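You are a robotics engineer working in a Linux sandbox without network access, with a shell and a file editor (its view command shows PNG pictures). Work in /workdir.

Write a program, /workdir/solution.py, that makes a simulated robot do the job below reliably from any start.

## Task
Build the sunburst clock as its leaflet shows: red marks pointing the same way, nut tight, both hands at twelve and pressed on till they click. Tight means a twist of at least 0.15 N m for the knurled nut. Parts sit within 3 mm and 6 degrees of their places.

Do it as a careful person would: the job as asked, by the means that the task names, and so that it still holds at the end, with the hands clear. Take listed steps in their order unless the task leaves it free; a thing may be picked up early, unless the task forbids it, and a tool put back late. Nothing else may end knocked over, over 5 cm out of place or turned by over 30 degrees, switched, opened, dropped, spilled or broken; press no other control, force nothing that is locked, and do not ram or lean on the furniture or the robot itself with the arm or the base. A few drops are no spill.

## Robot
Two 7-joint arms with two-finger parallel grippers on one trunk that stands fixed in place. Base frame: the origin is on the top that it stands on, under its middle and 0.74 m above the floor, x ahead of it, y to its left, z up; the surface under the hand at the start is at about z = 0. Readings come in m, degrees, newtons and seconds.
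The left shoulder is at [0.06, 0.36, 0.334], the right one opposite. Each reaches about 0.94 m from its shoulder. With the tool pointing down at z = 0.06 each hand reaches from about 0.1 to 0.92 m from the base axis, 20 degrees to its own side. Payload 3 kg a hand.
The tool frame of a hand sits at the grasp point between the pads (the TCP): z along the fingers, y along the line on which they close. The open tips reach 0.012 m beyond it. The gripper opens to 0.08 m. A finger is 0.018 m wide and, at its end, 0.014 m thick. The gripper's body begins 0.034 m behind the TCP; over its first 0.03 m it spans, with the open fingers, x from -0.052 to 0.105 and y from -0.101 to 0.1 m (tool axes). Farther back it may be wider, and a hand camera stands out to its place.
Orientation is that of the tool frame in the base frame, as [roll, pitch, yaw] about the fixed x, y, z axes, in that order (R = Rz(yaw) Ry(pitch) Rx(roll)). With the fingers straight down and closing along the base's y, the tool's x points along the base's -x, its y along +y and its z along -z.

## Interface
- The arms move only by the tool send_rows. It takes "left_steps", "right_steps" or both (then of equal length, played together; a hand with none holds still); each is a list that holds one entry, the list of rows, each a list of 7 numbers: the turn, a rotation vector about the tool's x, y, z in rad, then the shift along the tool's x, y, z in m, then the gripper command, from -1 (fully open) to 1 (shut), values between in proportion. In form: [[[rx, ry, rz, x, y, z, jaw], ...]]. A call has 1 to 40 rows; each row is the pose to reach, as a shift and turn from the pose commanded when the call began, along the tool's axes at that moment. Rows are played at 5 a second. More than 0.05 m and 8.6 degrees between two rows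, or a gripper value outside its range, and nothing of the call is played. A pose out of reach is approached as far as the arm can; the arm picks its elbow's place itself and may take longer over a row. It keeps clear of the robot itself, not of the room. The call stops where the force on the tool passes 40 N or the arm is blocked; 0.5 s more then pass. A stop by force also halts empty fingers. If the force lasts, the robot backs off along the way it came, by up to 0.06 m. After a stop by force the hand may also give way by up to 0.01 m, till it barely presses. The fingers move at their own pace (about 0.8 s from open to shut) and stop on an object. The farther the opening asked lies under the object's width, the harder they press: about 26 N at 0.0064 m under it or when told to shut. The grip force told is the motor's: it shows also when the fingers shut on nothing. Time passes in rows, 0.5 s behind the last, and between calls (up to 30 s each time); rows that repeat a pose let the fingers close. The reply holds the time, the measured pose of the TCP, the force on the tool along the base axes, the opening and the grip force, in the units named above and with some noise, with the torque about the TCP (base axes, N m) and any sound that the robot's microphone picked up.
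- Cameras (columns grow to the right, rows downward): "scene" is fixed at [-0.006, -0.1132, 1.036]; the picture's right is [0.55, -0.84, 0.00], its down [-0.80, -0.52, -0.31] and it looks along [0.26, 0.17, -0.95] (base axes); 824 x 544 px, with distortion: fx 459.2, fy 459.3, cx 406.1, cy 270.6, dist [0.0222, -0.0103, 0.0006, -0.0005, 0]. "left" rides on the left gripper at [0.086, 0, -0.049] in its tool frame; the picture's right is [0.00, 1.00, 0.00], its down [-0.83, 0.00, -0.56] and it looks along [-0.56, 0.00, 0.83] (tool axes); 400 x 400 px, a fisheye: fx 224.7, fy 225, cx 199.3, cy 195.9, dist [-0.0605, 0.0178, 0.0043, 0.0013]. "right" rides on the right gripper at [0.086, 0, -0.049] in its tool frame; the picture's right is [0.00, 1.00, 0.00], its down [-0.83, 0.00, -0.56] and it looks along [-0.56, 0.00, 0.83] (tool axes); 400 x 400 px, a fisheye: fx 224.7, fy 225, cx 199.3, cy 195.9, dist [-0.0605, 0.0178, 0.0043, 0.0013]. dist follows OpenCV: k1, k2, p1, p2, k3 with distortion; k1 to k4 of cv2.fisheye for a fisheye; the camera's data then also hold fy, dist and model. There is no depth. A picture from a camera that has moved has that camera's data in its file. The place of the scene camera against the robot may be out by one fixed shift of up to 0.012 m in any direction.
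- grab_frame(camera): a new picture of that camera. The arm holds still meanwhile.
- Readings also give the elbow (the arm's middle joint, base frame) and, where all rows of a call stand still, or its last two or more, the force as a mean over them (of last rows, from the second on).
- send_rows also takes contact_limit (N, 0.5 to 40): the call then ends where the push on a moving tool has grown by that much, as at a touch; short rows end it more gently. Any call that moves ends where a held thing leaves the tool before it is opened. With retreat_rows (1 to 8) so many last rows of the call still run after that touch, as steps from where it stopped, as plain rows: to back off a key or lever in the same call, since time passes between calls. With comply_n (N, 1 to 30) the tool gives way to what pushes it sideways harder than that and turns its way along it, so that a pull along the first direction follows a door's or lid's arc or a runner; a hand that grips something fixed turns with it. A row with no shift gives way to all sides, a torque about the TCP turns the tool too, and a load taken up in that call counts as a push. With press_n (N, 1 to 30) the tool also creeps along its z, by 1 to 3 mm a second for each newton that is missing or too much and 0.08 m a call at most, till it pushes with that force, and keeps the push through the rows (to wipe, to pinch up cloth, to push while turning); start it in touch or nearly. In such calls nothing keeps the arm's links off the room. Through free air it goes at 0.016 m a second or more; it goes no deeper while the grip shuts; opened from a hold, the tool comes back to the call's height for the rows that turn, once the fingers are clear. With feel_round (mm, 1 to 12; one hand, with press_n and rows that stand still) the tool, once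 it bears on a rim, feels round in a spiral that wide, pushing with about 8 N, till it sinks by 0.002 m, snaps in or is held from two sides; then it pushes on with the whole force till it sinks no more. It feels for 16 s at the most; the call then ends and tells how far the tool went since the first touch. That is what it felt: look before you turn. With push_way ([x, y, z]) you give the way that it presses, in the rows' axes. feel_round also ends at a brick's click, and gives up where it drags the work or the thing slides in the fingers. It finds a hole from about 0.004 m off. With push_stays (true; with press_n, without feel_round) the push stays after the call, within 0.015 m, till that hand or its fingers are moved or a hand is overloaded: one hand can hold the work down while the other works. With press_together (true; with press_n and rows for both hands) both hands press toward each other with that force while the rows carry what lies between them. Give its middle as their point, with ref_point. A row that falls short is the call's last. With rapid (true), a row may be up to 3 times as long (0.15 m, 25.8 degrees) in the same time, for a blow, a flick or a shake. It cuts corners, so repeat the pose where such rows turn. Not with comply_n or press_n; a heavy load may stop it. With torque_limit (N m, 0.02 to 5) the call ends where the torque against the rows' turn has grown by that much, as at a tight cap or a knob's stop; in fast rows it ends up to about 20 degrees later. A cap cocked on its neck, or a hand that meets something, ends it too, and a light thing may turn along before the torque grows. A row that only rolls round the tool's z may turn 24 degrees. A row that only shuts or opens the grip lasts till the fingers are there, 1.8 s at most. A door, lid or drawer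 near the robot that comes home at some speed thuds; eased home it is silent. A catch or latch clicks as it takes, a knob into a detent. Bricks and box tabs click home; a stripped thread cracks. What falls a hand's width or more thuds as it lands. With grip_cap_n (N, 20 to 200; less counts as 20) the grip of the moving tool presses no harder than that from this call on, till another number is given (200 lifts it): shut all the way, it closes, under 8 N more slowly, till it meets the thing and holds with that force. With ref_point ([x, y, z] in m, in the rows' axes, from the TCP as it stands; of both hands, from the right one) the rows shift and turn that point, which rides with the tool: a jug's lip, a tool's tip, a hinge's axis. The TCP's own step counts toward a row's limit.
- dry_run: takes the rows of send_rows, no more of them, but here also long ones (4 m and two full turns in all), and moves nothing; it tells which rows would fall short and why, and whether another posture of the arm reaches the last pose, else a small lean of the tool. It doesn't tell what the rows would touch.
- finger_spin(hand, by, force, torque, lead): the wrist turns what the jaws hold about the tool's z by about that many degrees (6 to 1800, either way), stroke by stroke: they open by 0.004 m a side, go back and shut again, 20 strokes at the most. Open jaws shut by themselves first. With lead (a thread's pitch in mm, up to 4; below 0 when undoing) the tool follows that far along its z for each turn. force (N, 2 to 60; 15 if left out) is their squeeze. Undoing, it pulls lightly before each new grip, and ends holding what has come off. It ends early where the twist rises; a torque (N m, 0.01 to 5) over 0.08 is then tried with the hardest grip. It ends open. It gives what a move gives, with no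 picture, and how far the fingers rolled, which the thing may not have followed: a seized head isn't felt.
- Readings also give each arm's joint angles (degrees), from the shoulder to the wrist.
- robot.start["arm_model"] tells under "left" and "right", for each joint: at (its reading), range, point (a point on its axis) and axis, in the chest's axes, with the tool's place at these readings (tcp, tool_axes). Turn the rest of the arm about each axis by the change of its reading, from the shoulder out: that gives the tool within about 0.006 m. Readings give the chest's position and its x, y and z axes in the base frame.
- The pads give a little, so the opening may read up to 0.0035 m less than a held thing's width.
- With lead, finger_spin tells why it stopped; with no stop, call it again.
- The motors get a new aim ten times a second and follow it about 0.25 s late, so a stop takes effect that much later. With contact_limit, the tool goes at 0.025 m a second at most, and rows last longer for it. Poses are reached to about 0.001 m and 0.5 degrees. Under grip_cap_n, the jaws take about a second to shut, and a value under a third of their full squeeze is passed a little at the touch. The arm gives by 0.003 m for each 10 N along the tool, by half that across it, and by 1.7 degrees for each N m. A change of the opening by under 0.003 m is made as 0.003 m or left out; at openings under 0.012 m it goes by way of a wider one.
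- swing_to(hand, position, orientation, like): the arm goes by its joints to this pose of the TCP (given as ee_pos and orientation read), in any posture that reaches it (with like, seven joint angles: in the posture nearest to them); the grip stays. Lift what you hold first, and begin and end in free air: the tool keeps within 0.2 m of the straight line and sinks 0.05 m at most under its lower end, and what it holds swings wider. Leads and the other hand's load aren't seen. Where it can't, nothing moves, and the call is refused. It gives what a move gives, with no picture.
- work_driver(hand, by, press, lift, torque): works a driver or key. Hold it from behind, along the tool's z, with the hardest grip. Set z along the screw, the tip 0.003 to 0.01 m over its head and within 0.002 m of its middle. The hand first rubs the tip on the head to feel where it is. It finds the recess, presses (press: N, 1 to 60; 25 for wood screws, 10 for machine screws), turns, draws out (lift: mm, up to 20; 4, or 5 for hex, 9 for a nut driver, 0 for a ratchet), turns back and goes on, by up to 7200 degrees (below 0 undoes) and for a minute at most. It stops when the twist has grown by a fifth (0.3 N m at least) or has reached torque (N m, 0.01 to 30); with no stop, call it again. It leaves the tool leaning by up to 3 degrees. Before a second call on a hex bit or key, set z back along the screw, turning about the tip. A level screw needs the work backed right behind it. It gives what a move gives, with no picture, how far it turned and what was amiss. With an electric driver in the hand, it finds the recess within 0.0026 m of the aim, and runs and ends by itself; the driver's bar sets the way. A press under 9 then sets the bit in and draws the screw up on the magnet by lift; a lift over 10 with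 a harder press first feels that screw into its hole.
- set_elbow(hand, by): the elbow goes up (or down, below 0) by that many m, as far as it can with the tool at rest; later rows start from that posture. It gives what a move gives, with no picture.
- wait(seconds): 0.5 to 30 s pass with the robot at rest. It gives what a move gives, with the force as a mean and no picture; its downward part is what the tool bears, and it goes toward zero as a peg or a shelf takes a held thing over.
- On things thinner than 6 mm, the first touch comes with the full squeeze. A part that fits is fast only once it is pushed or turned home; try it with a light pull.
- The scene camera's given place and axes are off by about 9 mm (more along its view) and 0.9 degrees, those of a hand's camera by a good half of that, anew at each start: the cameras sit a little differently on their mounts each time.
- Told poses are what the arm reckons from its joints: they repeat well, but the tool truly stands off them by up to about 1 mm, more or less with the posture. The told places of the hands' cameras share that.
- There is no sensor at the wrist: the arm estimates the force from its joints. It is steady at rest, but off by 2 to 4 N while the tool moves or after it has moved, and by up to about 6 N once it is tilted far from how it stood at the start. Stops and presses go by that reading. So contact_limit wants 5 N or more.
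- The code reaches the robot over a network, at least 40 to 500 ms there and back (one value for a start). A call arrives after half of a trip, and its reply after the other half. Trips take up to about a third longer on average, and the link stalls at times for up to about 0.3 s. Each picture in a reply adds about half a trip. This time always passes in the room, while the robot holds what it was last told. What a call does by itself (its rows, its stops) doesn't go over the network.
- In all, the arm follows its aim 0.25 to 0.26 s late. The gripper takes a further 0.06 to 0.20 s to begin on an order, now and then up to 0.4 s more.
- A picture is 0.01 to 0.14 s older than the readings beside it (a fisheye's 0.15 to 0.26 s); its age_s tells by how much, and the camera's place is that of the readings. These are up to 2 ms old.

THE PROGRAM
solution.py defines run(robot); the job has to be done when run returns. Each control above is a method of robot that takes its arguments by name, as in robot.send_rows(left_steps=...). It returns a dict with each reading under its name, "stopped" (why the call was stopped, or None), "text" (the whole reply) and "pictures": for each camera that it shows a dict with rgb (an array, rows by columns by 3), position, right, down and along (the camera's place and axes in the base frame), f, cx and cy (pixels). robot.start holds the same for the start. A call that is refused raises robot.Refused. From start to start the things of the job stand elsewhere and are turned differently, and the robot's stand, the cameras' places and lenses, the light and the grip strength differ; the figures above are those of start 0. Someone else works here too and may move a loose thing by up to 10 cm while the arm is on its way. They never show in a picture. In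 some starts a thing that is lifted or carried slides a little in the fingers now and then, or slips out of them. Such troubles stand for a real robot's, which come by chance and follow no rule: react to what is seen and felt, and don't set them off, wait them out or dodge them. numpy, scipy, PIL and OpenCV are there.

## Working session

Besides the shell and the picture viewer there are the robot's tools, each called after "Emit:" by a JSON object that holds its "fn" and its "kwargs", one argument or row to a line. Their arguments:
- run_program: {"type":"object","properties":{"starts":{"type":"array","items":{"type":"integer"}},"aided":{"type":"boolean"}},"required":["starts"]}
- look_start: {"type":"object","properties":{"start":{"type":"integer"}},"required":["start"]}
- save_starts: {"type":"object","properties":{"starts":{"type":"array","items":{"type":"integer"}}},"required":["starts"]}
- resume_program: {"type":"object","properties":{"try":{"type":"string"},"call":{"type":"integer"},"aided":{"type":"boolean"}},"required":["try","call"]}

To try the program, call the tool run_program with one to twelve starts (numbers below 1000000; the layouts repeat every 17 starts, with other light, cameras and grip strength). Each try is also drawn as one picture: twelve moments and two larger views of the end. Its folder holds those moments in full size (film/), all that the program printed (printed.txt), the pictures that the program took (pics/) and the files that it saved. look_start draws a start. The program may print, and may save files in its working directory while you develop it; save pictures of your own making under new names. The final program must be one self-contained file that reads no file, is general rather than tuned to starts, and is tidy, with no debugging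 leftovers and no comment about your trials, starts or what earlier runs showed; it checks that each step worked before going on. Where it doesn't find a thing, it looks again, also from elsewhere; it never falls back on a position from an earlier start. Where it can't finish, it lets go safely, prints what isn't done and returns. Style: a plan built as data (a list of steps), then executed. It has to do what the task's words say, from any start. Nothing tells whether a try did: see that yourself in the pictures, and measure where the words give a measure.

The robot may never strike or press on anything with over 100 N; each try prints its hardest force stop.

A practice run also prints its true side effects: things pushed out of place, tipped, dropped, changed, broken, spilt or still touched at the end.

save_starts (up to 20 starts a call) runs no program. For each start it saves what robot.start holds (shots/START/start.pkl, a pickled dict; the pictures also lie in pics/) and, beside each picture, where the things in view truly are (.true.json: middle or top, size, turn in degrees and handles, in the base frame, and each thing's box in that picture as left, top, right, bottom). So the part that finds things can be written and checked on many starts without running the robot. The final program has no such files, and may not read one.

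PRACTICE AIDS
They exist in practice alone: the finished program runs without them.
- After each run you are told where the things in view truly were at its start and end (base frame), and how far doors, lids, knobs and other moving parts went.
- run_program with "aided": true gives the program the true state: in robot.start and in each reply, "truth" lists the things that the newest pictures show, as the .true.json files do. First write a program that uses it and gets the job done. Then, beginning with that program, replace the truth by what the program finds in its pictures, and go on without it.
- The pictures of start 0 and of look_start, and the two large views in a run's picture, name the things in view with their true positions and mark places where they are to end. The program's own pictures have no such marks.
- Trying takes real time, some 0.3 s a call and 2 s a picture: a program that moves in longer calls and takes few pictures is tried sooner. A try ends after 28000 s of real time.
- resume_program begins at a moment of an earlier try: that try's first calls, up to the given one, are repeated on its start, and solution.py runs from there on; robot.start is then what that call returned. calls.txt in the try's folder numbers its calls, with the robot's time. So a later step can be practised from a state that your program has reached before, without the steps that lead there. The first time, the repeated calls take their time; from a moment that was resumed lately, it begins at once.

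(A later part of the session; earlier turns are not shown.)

View /workdir/dev/chk.png

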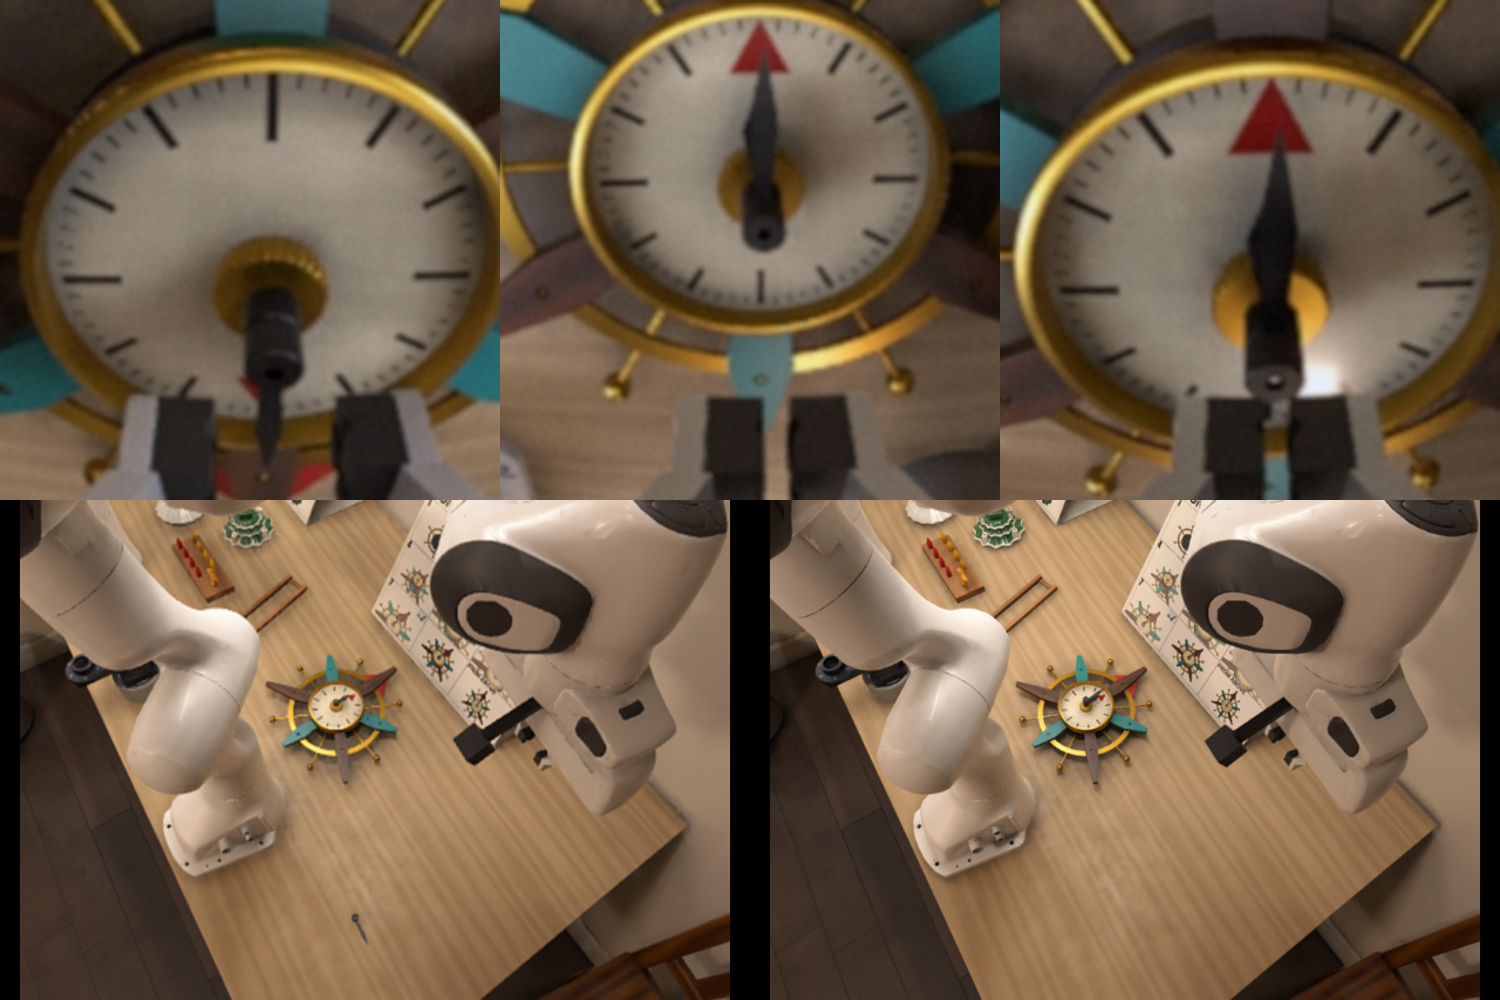

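Emit:
{"fn": "run_program", "kwargs": {
  "starts": [120,121,122,123,124,125,126,204,208,222]
}}

```text
start 120: the program ran to its end; ended at 922 s after 585 calls; force stops 0; side effects: none; picture: runs/064_start120/film.png
truly, at the start (base frame, m): clock back middle [0.351, 0.135, 0.028], turned -98.0 degrees; long brown ray middle [0.247, 0.404, 0.014], turned 97.0 degrees; long brown ray middle [0.339, 0.419, 0.014], turned 99.0 degrees; long brown ray middle [0.431, 0.434, 0.014], turned 101.0 degrees; short teal ray middle [0.295, 0.398, 0.014], turned 97.0 degrees; short teal ray middle [0.388, 0.413, 0.014], turned 99.0 degrees; short teal ray middle [0.48, 0.428, 0.014], turned 101.0 degrees; clock dial middle [0.409, -0.141, 0.007], turned -68.0 degrees; knurled nut middle [0.284, -0.172, 0.005], turned -100.0 degrees; short hour hand middle [0.234, -0.076, 0.005], turned 9.0 degrees; clock leaflet middle [0.615, 0.105, 0.133], turned -90.0 degrees; ray rest middle [0.361, 0.413, 0.005], turned -81.0 degrees; star middle [0.24, 0.55, 0.035], turned -90.0 degrees; yellow peg light middle [0.259, 0.597, 0.025], turned -150.0 degrees; medium tree tier middle [0.395, 0.685, 0.031], turned -108.0 degrees; yellow peg light middle [0.259, 0.633, 0.025], turned 170.0 degrees
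truly, at the end (base frame, m): clock back middle [0.352, 0.135, 0.028], turned -98.0 degrees; long brown ray middle [0.307, 0.224, 0.022], turned 112.0 degrees; long brown ray middle [0.284, 0.064, 0.022], turned -128.0 degrees; long brown ray middle [0.435, 0.123, 0.022], turned -8.0 degrees; short teal ray middle [0.392, 0.199, 0.022], turned 52.0 degrees; short teal ray middle [0.372, 0.063, 0.022], turned -68.0 degrees; short teal ray middle [0.263, 0.148, 0.022], turned 171.0 degrees; clock dial middle [0.342, 0.137, 0.032], turned -99.0 degrees; knurled nut middle [0.342, 0.137, 0.033], turned -139.0 degrees; short hour hand middle [0.356, 0.135, 0.044], turned -99.0 degrees; long minute hand middle [0.363, 0.134, 0.053], turned -98.0 degrees; medium tree tier middle [0.395, 0.685, 0.031], turned -108.0 degrees; red peg light middle [0.221, 0.669, 0.025], turned 130.0 degrees; yellow peg light middle [0.259, 0.597, 0.025], turned -150.0 degrees; red peg light middle [0.221, 0.633, 0.025], turned 170.0 degrees; star middle [0.24, 0.55, 0.035], turned -90.0 degrees
The clock is built.

start 121: the program ran to its end; ended at 856 s after 565 calls; force stops 0; side effects: none; picture: runs/064_start121/film.png
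truly, at the start (base frame, m): clock back middle [0.297, 0.061, 0.028], turned -180.0 degrees; long brown ray middle [0.263, 0.316, 0.014], turned 90.0 degrees; long brown ray middle [0.356, 0.318, 0.014], turned 92.0 degrees; long brown ray middle [0.449, 0.321, 0.014], turned 94.0 degrees; short teal ray middle [0.309, 0.303, 0.014], turned 90.0 degrees; short teal ray middle [0.403, 0.305, 0.014], turned 92.0 degrees; short teal ray middle [0.497, 0.308, 0.014], turned 94.0 degrees; clock dial middle [0.482, -0.256, 0.007], turned -32.0 degrees; knurled nut middle [0.448, -0.119, 0.005], turned 104.0 degrees; short hour hand middle [0.268, -0.18, 0.005], turned -62.0 degrees; long minute hand middle [0.27, -0.303, 0.005], turned 158.0 degrees; clock leaflet middle [0.674, -0.01, 0.133], turned -90.0 degrees; ray rest middle [0.377, 0.31, 0.005], turned -88.0 degrees; star middle [0.29, 0.45, 0.035], turned -90.0 degrees; yellow peg light middle [0.309, 0.497, 0.025], turned -150.0 degrees; red peg light middle [0.271, 0.497, 0.025], turned -150.0 degrees
truly, at the end (base frame, m): clock back middle [0.297, 0.063, 0.028], turned 180.0 degrees; long brown ray middle [0.378, 0.12, 0.022], turned 30.0 degrees; long brown ray middle [0.216, 0.12, 0.022], turned 150.0 degrees; long brown ray middle [0.297, -0.021, 0.022], turned -90.0 degrees; short teal ray middle [0.297, 0.153, 0.022], turned 90.0 degrees; short teal ray middle [0.228, 0.033, 0.022], turned -150.0 degrees; short teal ray middle [0.365, 0.033, 0.022], turned -30.0 degrees; clock dial middle [0.297, 0.073, 0.032], turned 179.0 degrees; knurled nut middle [0.297, 0.073, 0.033], turned -26.0 degrees; short hour hand middle [0.297, 0.059, 0.044], turned 179.0 degrees; long minute hand middle [0.297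, 0.052, 0.053], turned -179.0 degrees
short teal ray at 10: the short teal ray slipped out of the fingers
The clock is built.

start 122: the program ran to its end; ended at 817 s after 526 calls; force stops 0; side effects: none; picture: runs/064_start122/film.png
truly, at the start (base frame, m): clock back middle [0.239, 0.095, 0.028], turned -7.0 degrees; long brown ray middle [0.244, 0.328, 0.014], turned 101.0 degrees; long brown ray middle [0.335, 0.348, 0.014], turned 103.0 degrees; long brown ray middle [0.426, 0.369, 0.014], turned 105.0 degrees; short teal ray middle [0.292, 0.324, 0.014], turned 101.0 degrees; short teal ray middle [0.384, 0.345, 0.014], turned 103.0 degrees; short teal ray middle [0.476, 0.365, 0.014], turned 105.0 degrees; clock dial middle [0.401, -0.168, 0.007], turned 105.0 degrees; knurled nut middle [0.172, -0.1, 0.005], turned -136.0 degrees; short hour hand middle [0.267, -0.169, 0.005], turned -173.0 degrees; long minute hand middle [0.311, -0.267, 0.005], turned -97.0 degrees; clock leaflet middle [0.674, 0.04, 0.133], turned -90.0 degrees; medium tree tier middle [0.445, 0.635, 0.031], turned -108.0 degrees; star middle [0.29, 0.5, 0.035], turned -90.0 degrees; yellow peg light middle [0.309, 0.547, 0.025], turned -150.0 degrees; yellow peg light middle [0.309, 0.583, 0.025], turned 170.0 degrees
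truly, at the end (base frame, m): clock back middle [0.239, 0.094, 0.028], turned -5.0 degrees; long brown ray middle [0.153, 0.044, 0.022], turned -155.0 degrees; long brown ray middle [0.315, 0.03, 0.022], turned -36.0 degrees; long brown ray middle [0.247, 0.177, 0.022], turned 85.0 degrees; short teal ray middle [0.173, 0.129, 0.022], turned 145.0 degrees; short teal ray middle [0.231, 0.004, 0.022], turned -96.0 degrees; short teal ray middle [0.311, 0.117, 0.022], turned 26.0 degrees; clock dial middle [0.238, 0.084, 0.032], turned -6.0 degrees; knurled nut middle [0.238, 0.083, 0.033], turned -87.0 degrees; short hour hand middle [0.239, 0.097, 0.044], turned -5.0 degrees; long minute hand middle [0.24, 0.105, 0.053], turned -6.0 degrees; yellow peg light middle [0.309, 0.655, 0.025], turned 90.0 degrees; red peg light middle [0.271, 0.655, 0.025], turned 90.0 degrees; yellow peg light middle [0.309, 0.619, 0.025], turned 130.0 degrees; red peg light middle [0.271, 0.619, 0.025], turned 130.0 degrees; yellow peg light middle [0.309, 0.583, 0.025], turned 170.0 degrees
The clock is built.

start 123: the program ran to its end; ended at 962 s after 602 calls; force stops 0; side effects: none; picture: runs/064_start123/film.png
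truly, at the start (base frame, m): clock back middle [0.301, -0.004, 0.028], turned 174.0 degrees; long brown ray middle [0.238, 0.26, 0.014], turned 79.0 degrees; long brown ray middle [0.331, 0.246, 0.014], turned 81.0 degrees; long brown ray middle [0.423, 0.232, 0.014], turned 83.0 degrees; short teal ray middle [0.282, 0.239, 0.014], turned 79.0 degrees; short teal ray middle [0.375, 0.225, 0.014], turned 81.0 degrees; short teal ray middle [0.468, 0.211, 0.014], turned 83.0 degrees; clock dial middle [0.382, -0.277, 0.007], turned -78.0 degrees; knurled nut middle [0.09, -0.115, 0.005], turned 69.0 degrees; short hour hand middle [0.034, -0.252, 0.005], turned 112.0 degrees; long minute hand middle [0.271, -0.383, 0.005], turned -70.0 degrees; clock leaflet middle [0.568, -0.084, 0.133], turned -90.0 degrees; ray rest middle [0.35, 0.234, 0.005], turned -99.0 degrees; medium tree tier middle [0.345, 0.535, 0.031], turned -108.0 degrees
truly, at the end (base frame, m): clock back middle [0.3, -0.006, 0.028], turned 174.0 degrees; long brown ray middle [0.386, 0.043, 0.022], turned 24.0 degrees; long brown ray middle [0.225, 0.059, 0.022], turned 144.0 degrees; long brown ray middle [0.291, -0.089, 0.022], turned -96.0 degrees; short teal ray middle [0.228, -0.028, 0.022], turned -156.0 degrees; short teal ray middle [0.309, 0.083, 0.022], turned 84.0 degrees; short teal ray middle [0.365, -0.043, 0.022], turned -36.0 degrees; clock dial middle [0.301, 0.004, 0.032], turned 174.0 degrees; knurled nut middle [0.301, 0.004, 0.033], turned -91.0 degrees; short hour hand middle [0.299, -0.01, 0.044], turned 175.0 degrees; long minute hand middle [0.298, -0.017, 0.053], turned 174.0 degrees; tree leaflet middle [0.573, 0.68, 0.133], turned -90.0 degrees; small tree tier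 middle [0.39, 0.81, 0.03], turned -70.0 degrees; medium tree tier middle [0.345, 0.535, 0.031], turned -108.0 degrees
The clock is built.

start 124: the program ran to its end; ended at 941 s after 568 calls; force stops 0; side effects: none; picture: runs/064_start124/film.png
truly, at the start (base frame, m): clock back middle [0.304, 0.062, 0.028], turned -107.0 degrees; long brown ray middle [0.205, 0.352, 0.014], turned 80.0 degrees; long brown ray middle [0.298, 0.339, 0.014], turned 82.0 degrees; long brown ray middle [0.39, 0.326, 0.014], turned 84.0 degrees; short teal ray middle [0.249, 0.332, 0.014], turned 80.0 degrees; short teal ray middle [0.342, 0.319, 0.014], turned 82.0 degrees; short teal ray middle [0.435, 0.306, 0.014], turned 84.0 degrees; clock dial middle [0.444, -0.258, 0.007], turned -133.0 degrees; knurled nut middle [0.312, -0.175, 0.005], turned -1.0 degrees; short hour hand middle [0.307, -0.236, 0.005], turned 68.0 degrees; long minute hand middle [0.235, -0.258, 0.005], turned -110.0 degrees; clock leaflet middle [0.66, 0.082, 0.133], turned -91.0 degrees; star middle [0.29, 0.5, 0.035], turned -90.0 degrees; medium tree tier middle [0.445, 0.635, 0.031], turned -108.0 degrees; yellow peg light middle [0.309, 0.547, 0.025], turned -150.0 degrees; ray rest middle [0.317, 0.328, 0.005], turned -98.0 degrees
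truly, at the end (base frame, m): clock back middle [0.305, 0.061, 0.028], turned -107.0 degrees; long brown ray middle [0.275, 0.156, 0.022], turned 103.0 degrees; long brown ray middle [0.226, 0.001, 0.022], turned -138.0 degrees; long brown ray middle [0.384, 0.036, 0.022], turned -17.0 degrees; short teal ray middle [0.219, 0.088, 0.022], turned 163.0 degrees; short teal ray middle [0.312, -0.014, 0.022], turned -78.0 degrees; short teal ray middle [0.354, 0.119, 0.022], turned 43.0 degrees; clock dial middle [0.294, 0.065, 0.032], turned -108.0 degrees; knurled nut middle [0.295, 0.064, 0.033], turned -56.0 degrees; short hour hand middle [0.308, 0.06, 0.044], turned -107.0 degrees; long minute hand middle [0.315, 0.058, 0.053], turned -107.0 degrees; yellow peg light middle [0.309, 0.547, 0.025], turned -150.0 degrees; medium tree tier middle [0.445, 0.635, 0.031], turned -108.0 degrees; red peg light middle [0.271, 0.547, 0.025], turned -150.0 degrees; star middle [0.29, 0.5, 0.035], turned -90.0 degrees; peg block middle [0.29, 0.575, 0.008], turned -90.0 degrees
The clock is built.

start 125: the program ran to its end; ended at 985 s after 576 calls; force stops 0; side effects: none; picture: runs/064_start125/film.png
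truly, at the start (base frame, m): clock back middle [0.351, 0.099, 0.028], turned -85.0 degrees; long brown ray middle [0.273, 0.352, 0.014], turned 100.0 degrees; long brown ray middle [0.365, 0.372, 0.014], turned 102.0 degrees; long brown ray middle [0.456, 0.391, 0.014], turned 104.0 degrees; short teal ray middle [0.322, 0.348, 0.014], turned 100.0 degrees; short teal ray middle [0.414, 0.368, 0.014], turned 102.0 degrees; short teal ray middle [0.506, 0.387, 0.014], turned 104.0 degrees; clock dial middle [0.359, -0.236, 0.007], turned -85.0 degrees; knurled nut middle [0.255, -0.091, 0.005], turned -87.0 degrees; short hour hand middle [0.109, -0.065, 0.005], turned -147.0 degrees; long minute hand middle [0.188, -0.299, 0.005], turned 57.0 degrees; clock leaflet middle [0.659, 0.053, 0.133], turned -89.0 degrees; ray rest middle [0.387, 0.367, 0.005], turned -78.0 degrees; star middle [0.29, 0.5, 0.035], turned -90.0 degrees; medium tree tier middle [0.445, 0.635, 0.031], turned -108.0 degrees; yellow peg light middle [0.309, 0.547, 0.025], turned -150.0 degrees
truly, at the end (base frame, m): clock back middle [0.352, 0.099, 0.028], turned -86.0 degrees; long brown ray middle [0.288, 0.176, 0.022], turned 125.0 degrees; long brown ray middle [0.302, 0.014, 0.022], turned -116.0 degrees; long brown ray middle [0.435, 0.106, 0.022], turned 4.0 degrees; short teal ray middle [0.376, 0.17, 0.022], turned 64.0 degrees; short teal ray middle [0.262, 0.092, 0.022], turned -176.0 degrees; short teal ray middle [0.387, 0.033, 0.022], turned -56.0 degrees; clock dial middle [0.342, 0.098, 0.032], turned -86.0 degrees; knurled nut middle [0.342, 0.099, 0.033], turned -127.0 degrees; short hour hand middle [0.356, 0.1, 0.044], turned -85.0 degrees; long minute hand middle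 [0.363, 0.1, 0.053], turned -86.0 degrees; yellow peg light middle [0.309, 0.547, 0.025], turned -150.0 degrees; medium tree tier middle [0.445, 0.635, 0.031], turned -108.0 degrees; tree base middle [0.335, 0.8, 0.026], turned -90.0 degrees; red peg light middle [0.271, 0.547, 0.025], turned -150.0 degrees; star middle [0.29, 0.5, 0.035], turned -90.0 degrees
The clock is built.

start 126: the program ran to its end; ended at 937 s after 559 calls; force stops 2, the hardest at 40 N; side effects: none; picture: runs/064_start126/film.png
truly, at the start (base frame, m): clock back middle [0.386, -0.025, 0.028], turned -87.0 degrees; long brown ray middle [0.324, 0.226, 0.014], turned 104.0 degrees; long brown ray middle [0.414, 0.252, 0.014], turned 106.0 degrees; long brown ray middle [0.504, 0.278, 0.014], turned 108.0 degrees; short teal ray middle [0.372, 0.226, 0.014], turned 104.0 degrees; short teal ray middle [0.463, 0.252, 0.014], turned 106.0 degrees; short teal ray middle [0.553, 0.278, 0.014], turned 108.0 degrees; clock dial middle [0.281, -0.414, 0.007], turned -122.0 degrees; knurled nut middle [0.212, -0.057, 0.005], turned 163.0 degrees; long minute hand middle [0.315, -0.24, 0.005], turned 7.0 degrees; clock leaflet middle [0.655, -0.076, 0.133], turned -91.0 degrees; medium tree tier middle [0.445, 0.535, 0.031], turned -108.0 degrees; ray rest middle [0.436, 0.249, 0.005], turned -74.0 degrees; yellow peg light middle [0.309, 0.447, 0.025], turned -150.0 degrees; yellow peg light middle [0.309, 0.483, 0.025], turned 170.0 degrees; yellow peg light middle [0.309, 0.519, 0.025], turned 130.0 degrees
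truly, at the end (base frame, m): clock back middle [0.416, -0.104, 0.028], turned -89.0 degrees; long brown ray middle [0.358, -0.023, 0.022], turned 121.0 degrees; long brown ray middle [0.36, -0.185, 0.022], turned -119.0 degrees; long brown ray middle [0.499, -0.102, 0.022], turned 1.0 degrees; short teal ray middle [0.447, -0.172, 0.022], turned -59.0 degrees; short teal ray middle [0.326, -0.105, 0.022], turned -179.0 degrees; short teal ray middle [0.445, -0.035, 0.022], turned 60.0 degrees; clock dial middle [0.406, -0.104, 0.032], turned -90.0 degrees; knurled nut middle [0.406, -0.104, 0.033], turned 109.0 degrees; short hour hand middle [0.42, -0.104, 0.044], turned -90.0 degrees; long minute hand middle [0.427, -0.103, 0.053], turned -89.0 degrees; tree base middle [0.335, 0.7, 0.026], turned -90.0 degrees; yellow peg light middle [0.309, 0.555, 0.025], turned 90.0 degrees; red peg light middle [0.271, 0.555, 0.025], turned 90.0 degrees; yellow peg light middle [0.309, 0.519, 0.025], turned 130.0 degrees; red peg light middle [0.271, 0.519, 0.025], turned 130.0 degrees
nut on its thread: the nut slipped out of the fingers
The clock is built.

start 204: the program ran to its end; ended at 1139 s after 696 calls; force stops 0; side effects: none; picture: runs/064_start204/film.png
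truly, at the start (base frame, m): clock back middle [0.25, -0.027, 0.028], turned 96.0 degrees; long brown ray middle [0.166, 0.268, 0.014], turned 89.0 degrees; long brown ray middle [0.26, 0.27, 0.014], turned 91.0 degrees; long brown ray middle [0.353, 0.272, 0.014], turned 93.0 degrees; short teal ray middle [0.213, 0.255, 0.014], turned 89.0 degrees; short teal ray middle [0.307, 0.257, 0.014], turned 91.0 degrees; short teal ray middle [0.401, 0.26, 0.014], turned 93.0 degrees; clock dial middle [0.284, -0.364, 0.007], turned 48.0 degrees; knurled nut middle [0.221, -0.244, 0.005], turned 174.0 degrees; short hour hand middle [0.002, -0.122, 0.005], turned 16.0 degrees; long minute hand middle [0.052, -0.217, 0.005], turned -55.0 degrees; clock leaflet middle [0.518, -0.062, 0.133], turned -88.0 degrees; ray rest middle [0.281, 0.262, 0.005], turned -89.0 degrees; medium tree tier middle [0.345, 0.535, 0.031], turned -108.0 degrees; star middle [0.19, 0.4, 0.035], turned -90.0 degrees; yellow peg light middle [0.209, 0.447, 0.025], turned -150.0 degrees
truly, at the end (base frame, m): clock back middle [0.25, -0.027, 0.028], turned 96.0 degrees; long brown ray middle [0.314, -0.103, 0.022], turned -55.0 degrees; long brown ray middle [0.299, 0.059, 0.022], turned 66.0 degrees; long brown ray middle [0.167, -0.036, 0.022], turned -175.0 degrees; short teal ray middle [0.228, -0.099, 0.022], turned -114.0 degrees; short teal ray middle [0.213, 0.039, 0.022], turned 126.0 degrees; short teal ray middle [0.339, -0.019, 0.022], turned 6.0 degrees; clock dial middle [0.26, -0.026, 0.032], turned 95.0 degrees; knurled nut middle [0.26, -0.026, 0.033], turned -22.0 degrees; short hour hand middle [0.246, -0.028, 0.044], turned 95.0 degrees; long minute hand middle [0.239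, -0.029, 0.053], turned 98.0 degrees; tree leaflet middle [0.574, 0.68, 0.133], turned -90.0 degrees; medium tree tier middle [0.345, 0.535, 0.031], turned -108.0 degrees
nut tight: the clock is out of reach
The clock is built.

start 208: the program ran to its end; ended at 1073 s after 681 calls; force stops 0; side effects: none; picture: runs/064_start208/film.png
truly, at the start (base frame, m): clock back middle [0.301, -0.004, 0.028], turned 174.0 degrees; long brown ray middle [0.239, 0.26, 0.014], turned 79.0 degrees; long brown ray middle [0.331, 0.246, 0.014], turned 81.0 degrees; long brown ray middle [0.423, 0.232, 0.014], turned 83.0 degrees; short teal ray middle [0.282, 0.239, 0.014], turned 79.0 degrees; short teal ray middle [0.375, 0.225, 0.014], turned 81.0 degrees; short teal ray middle [0.468, 0.211, 0.014], turned 83.0 degrees; clock dial middle [0.382, -0.277, 0.007], turned -78.0 degrees; knurled nut middle [0.09, -0.115, 0.005], turned 69.0 degrees; short hour hand middle [0.033, -0.252, 0.005], turned 112.0 degrees; long minute hand middle [0.271, -0.383, 0.005], turned -70.0 degrees; clock leaflet middle [0.568, -0.084, 0.133], turned -90.0 degrees; ray rest middle [0.35, 0.234, 0.005], turned -99.0 degrees; medium tree tier middle [0.345, 0.535, 0.031], turned -108.0 degrees; tree leaflet middle [0.574, 0.68, 0.133], turned -90.0 degrees
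truly, at the end (base frame, m): clock back middle [0.3, -0.006, 0.028], turned 174.0 degrees; long brown ray middle [0.388, 0.042, 0.022], turned 23.0 degrees; long brown ray middle [0.227, 0.061, 0.022], turned 143.0 degrees; long brown ray middle [0.291, -0.088, 0.022], turned -96.0 degrees; short teal ray middle [0.228, -0.027, 0.022], turned -156.0 degrees; short teal ray middle [0.311, 0.084, 0.022], turned 84.0 degrees; short teal ray middle [0.366, -0.042, 0.022], turned -36.0 degrees; clock dial middle [0.302, 0.004, 0.032], turned 173.0 degrees; knurled nut middle [0.301, 0.005, 0.033], turned -50.0 degrees; short hour hand middle [0.3, -0.009, 0.044], turned 174.0 degrees; long minute hand middle [0.299, -0.017, 0.053], turned 174.0 degrees; tree leaflet middle [0.574, 0.68, 0.133], turned -90.0 degrees; medium tree tier middle [0.345, 0.535, 0.031], turned -108.0 degrees
The clock is built.

start 222: the program ran to its end; ended at 855 s after 557 calls; force stops 0; side effects: none; picture: runs/064_start222/film.png
truly, at the start (base frame, m): clock back middle [0.351, 0.135, 0.028], turned -98.0 degrees; long brown ray middle [0.247, 0.404, 0.014], turned 97.0 degrees; long brown ray middle [0.339, 0.419, 0.014], turned 99.0 degrees; long brown ray middle [0.431, 0.434, 0.014], turned 101.0 degrees; short teal ray middle [0.295, 0.398, 0.014], turned 97.0 degrees; short teal ray middle [0.388, 0.413, 0.014], turned 99.0 degrees; short teal ray middle [0.48, 0.428, 0.014], turned 101.0 degrees; clock dial middle [0.409, -0.141, 0.007], turned -68.0 degrees; knurled nut middle [0.284, -0.172, 0.005], turned -100.0 degrees; short hour hand middle [0.234, -0.076, 0.005], turned 9.0 degrees; long minute hand middle [0.079, -0.2, 0.005],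 turned 18.0 degrees; clock leaflet middle [0.615, 0.105, 0.133], turned -90.0 degrees; ray rest middle [0.361, 0.413, 0.005], turned -81.0 degrees; star middle [0.24, 0.55, 0.035], turned -90.0 degrees; yellow peg light middle [0.259, 0.597, 0.025], turned -150.0 degrees; medium tree tier middle [0.395, 0.685, 0.031], turned -108.0 degrees
truly, at the end (base frame, m): clock back middle [0.354, 0.136, 0.028], turned -98.0 degrees; long brown ray middle [0.309, 0.226, 0.022], turned 112.0 degrees; long brown ray middle [0.285, 0.065, 0.022], turned -129.0 degrees; long brown ray middle [0.437, 0.125, 0.022], turned -9.0 degrees; short teal ray middle [0.393, 0.2, 0.022], turned 52.0 degrees; short teal ray middle [0.373, 0.064, 0.022], turned -68.0 degrees; short teal ray middle [0.265, 0.15, 0.022], turned 172.0 degrees; clock dial middle [0.344, 0.138, 0.032], turned -99.0 degrees; knurled nut middle [0.343, 0.138, 0.033], turned -147.0 degrees; short hour hand middle [0.357, 0.136, 0.044], turned -99.0 degrees; long minute hand middle [0.365, 0.135, 0.053], turned -98.0 degrees; yellow peg light middle [0.259, 0.633, 0.025], turned 170.0 degrees; medium tree tier middle [0.395, 0.685, 0.031], turned -108.0 degrees; red peg light middle [0.221, 0.669, 0.025], turned 130.0 degrees; yellow peg light middle [0.259, 0.597, 0.025], turned -150.0 degrees; red peg light middle [0.221, 0.705, 0.025], turned 90.0 degrees
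The clock is built.
```

View /workdir/runs/064_start126/film.png

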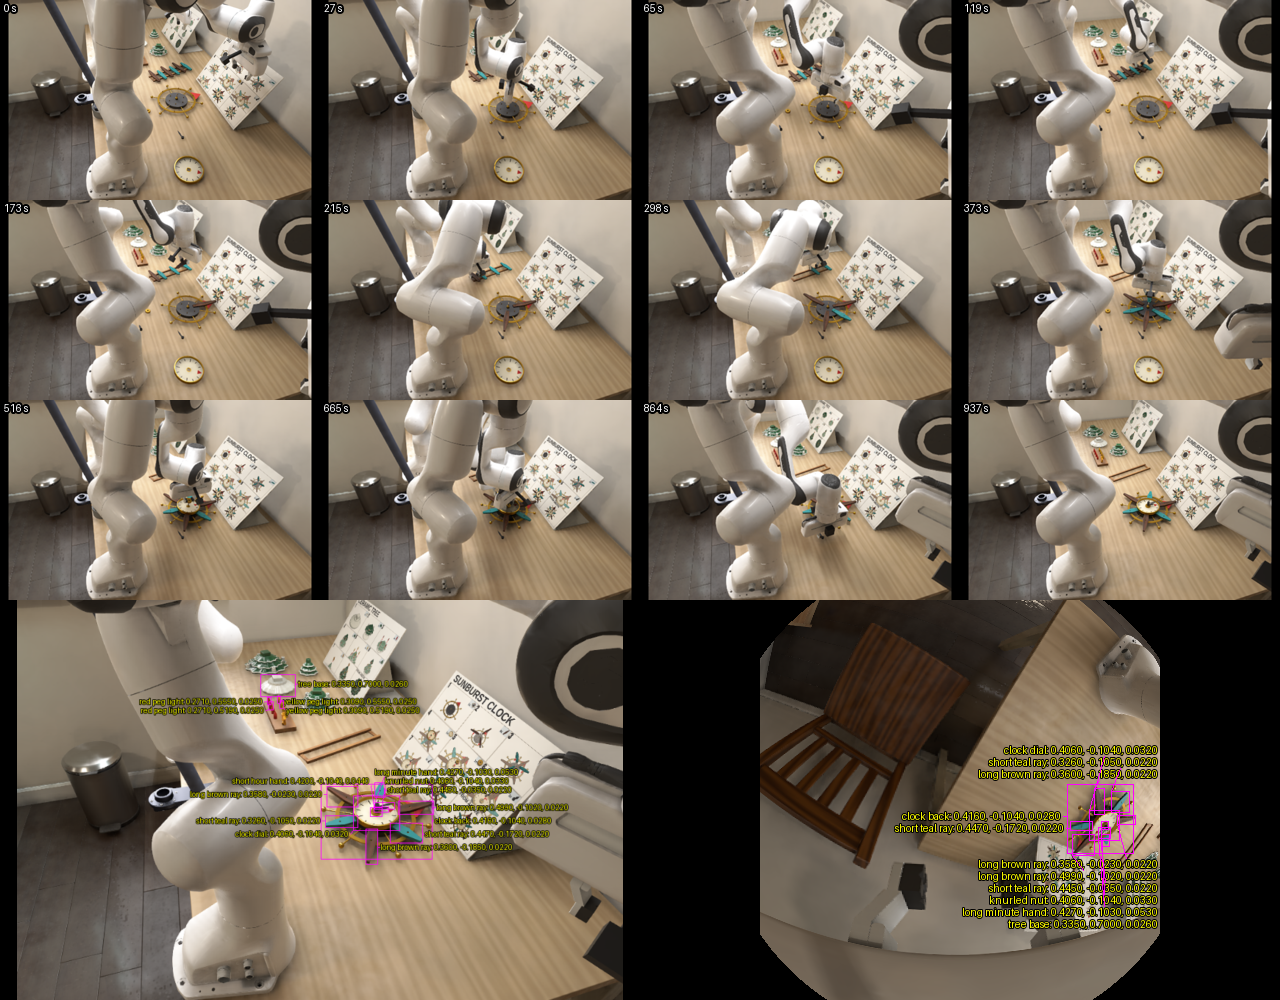

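```bash
cd /workdir; cmp solution.py runs/064_start126/solution.py && cmp solution.py runs/063_start110/solution.py && echo same; grep -v "send_rows$\|grab_frame$\|swing_to$" runs/064_start126/calls.txt | head; cat runs/064_start126/printed.txt; grep -n "#" solution.py | cut -c1-150
```

```text
same
nut on its thread: the nut slipped out of the fingers
The clock is built.
23:# ---------------------------------------------------------------- poses
82:# ---------------------------------------------------------------- the parts' shapes
84:# Weights on log(red, green, blue) that are higher inside an outline than outside it.
91:# Short pieces of outline, three points each, with the inside on their left.
115:        # A part that may fall over has further shapes for that, its upsets.
296:# ---------------------------------------------------------------- pictures
376:# ---------------------------------------------------------------- fitting an outline
380:# A piece of outline does not count if it is seen end on (sine of the angle), or if all round it is white.
383:# Pieces of the outline, their points in the part's frame, where each was seen, and its normal there.
403:                # A black outline does not show in front of a black part either.
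422:        # Where glare takes their colour away, a contrast of any kind will do.
495:# ---------------------------------------------------------------- searching the table
546:# ---------------------------------------------------------------- the arms' build
548:# Modified DH rows (a, d, alpha) of the right arm; the left arm is its mirror image.
562:# Balls that cover an arm: link (8 is the tool), centre in that link's frame, radius.
588:# How much room that guard wants round each ball.
593:# The trunk between the arms: its pole, its bracket and its foot.
699:# ---------------------------------------------------------------- keeping clear
705:# The table ends so far to the right of the leaflet's middle; furniture may stand beyond it.
775:            # Beyond the rays lies another kit, with a leaflet of its own.
845:# ---------------------------------------------------------------- one arm
851:# Out of the way to the side, with the shoulder's bulges turned different ways.
1015:# ---------------------------------------------------------------- what lies where
1018:# Camera places (x, y to the arm's own side, z) and tilts from which the table is seen.
1020:# Distance, yaw and tilt of the views of the back that calibrate a camera, with spares.
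1024:# The heights at which a loose part may lie: on the rays' rest, on the rays there, and on the clock.
1026:# The ways in which a fallen part may be propped up on something.
1324:# ---------------------------------------------------------------- taking hold
1332:# The tool's pose in the part's frame before and after the jaws have closed, the part's width there,
1333:# the opening that the jaws need, and how much is against that grip.
1391:# The tool's pose over the spot where it lets a fallen hand roll on.
1395:# How far the rays' rest may be slid along its bars, and the room that it takes with the rays on it.
1564:            # The fingers first draw the part in between them, without squeezing it.
1717:# ---------------------------------------------------------------- building the clock
1723:# Twists in N m: enough if the fingers slip at it, and where the turning ends if they do not.
1729:# A hand rests so far above its place till it is pressed, with these forces in turn.
1731:# Where a part is tried on its pins or shaft: mm along and across the camera's line of sight.
1733:# The ways in which a part may have slid in the fingers, in the tool's frame.
1849:            # Seen from the side, its droop would pass for a turn.
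2104:# ---------------------------------------------------------------- the plan
```

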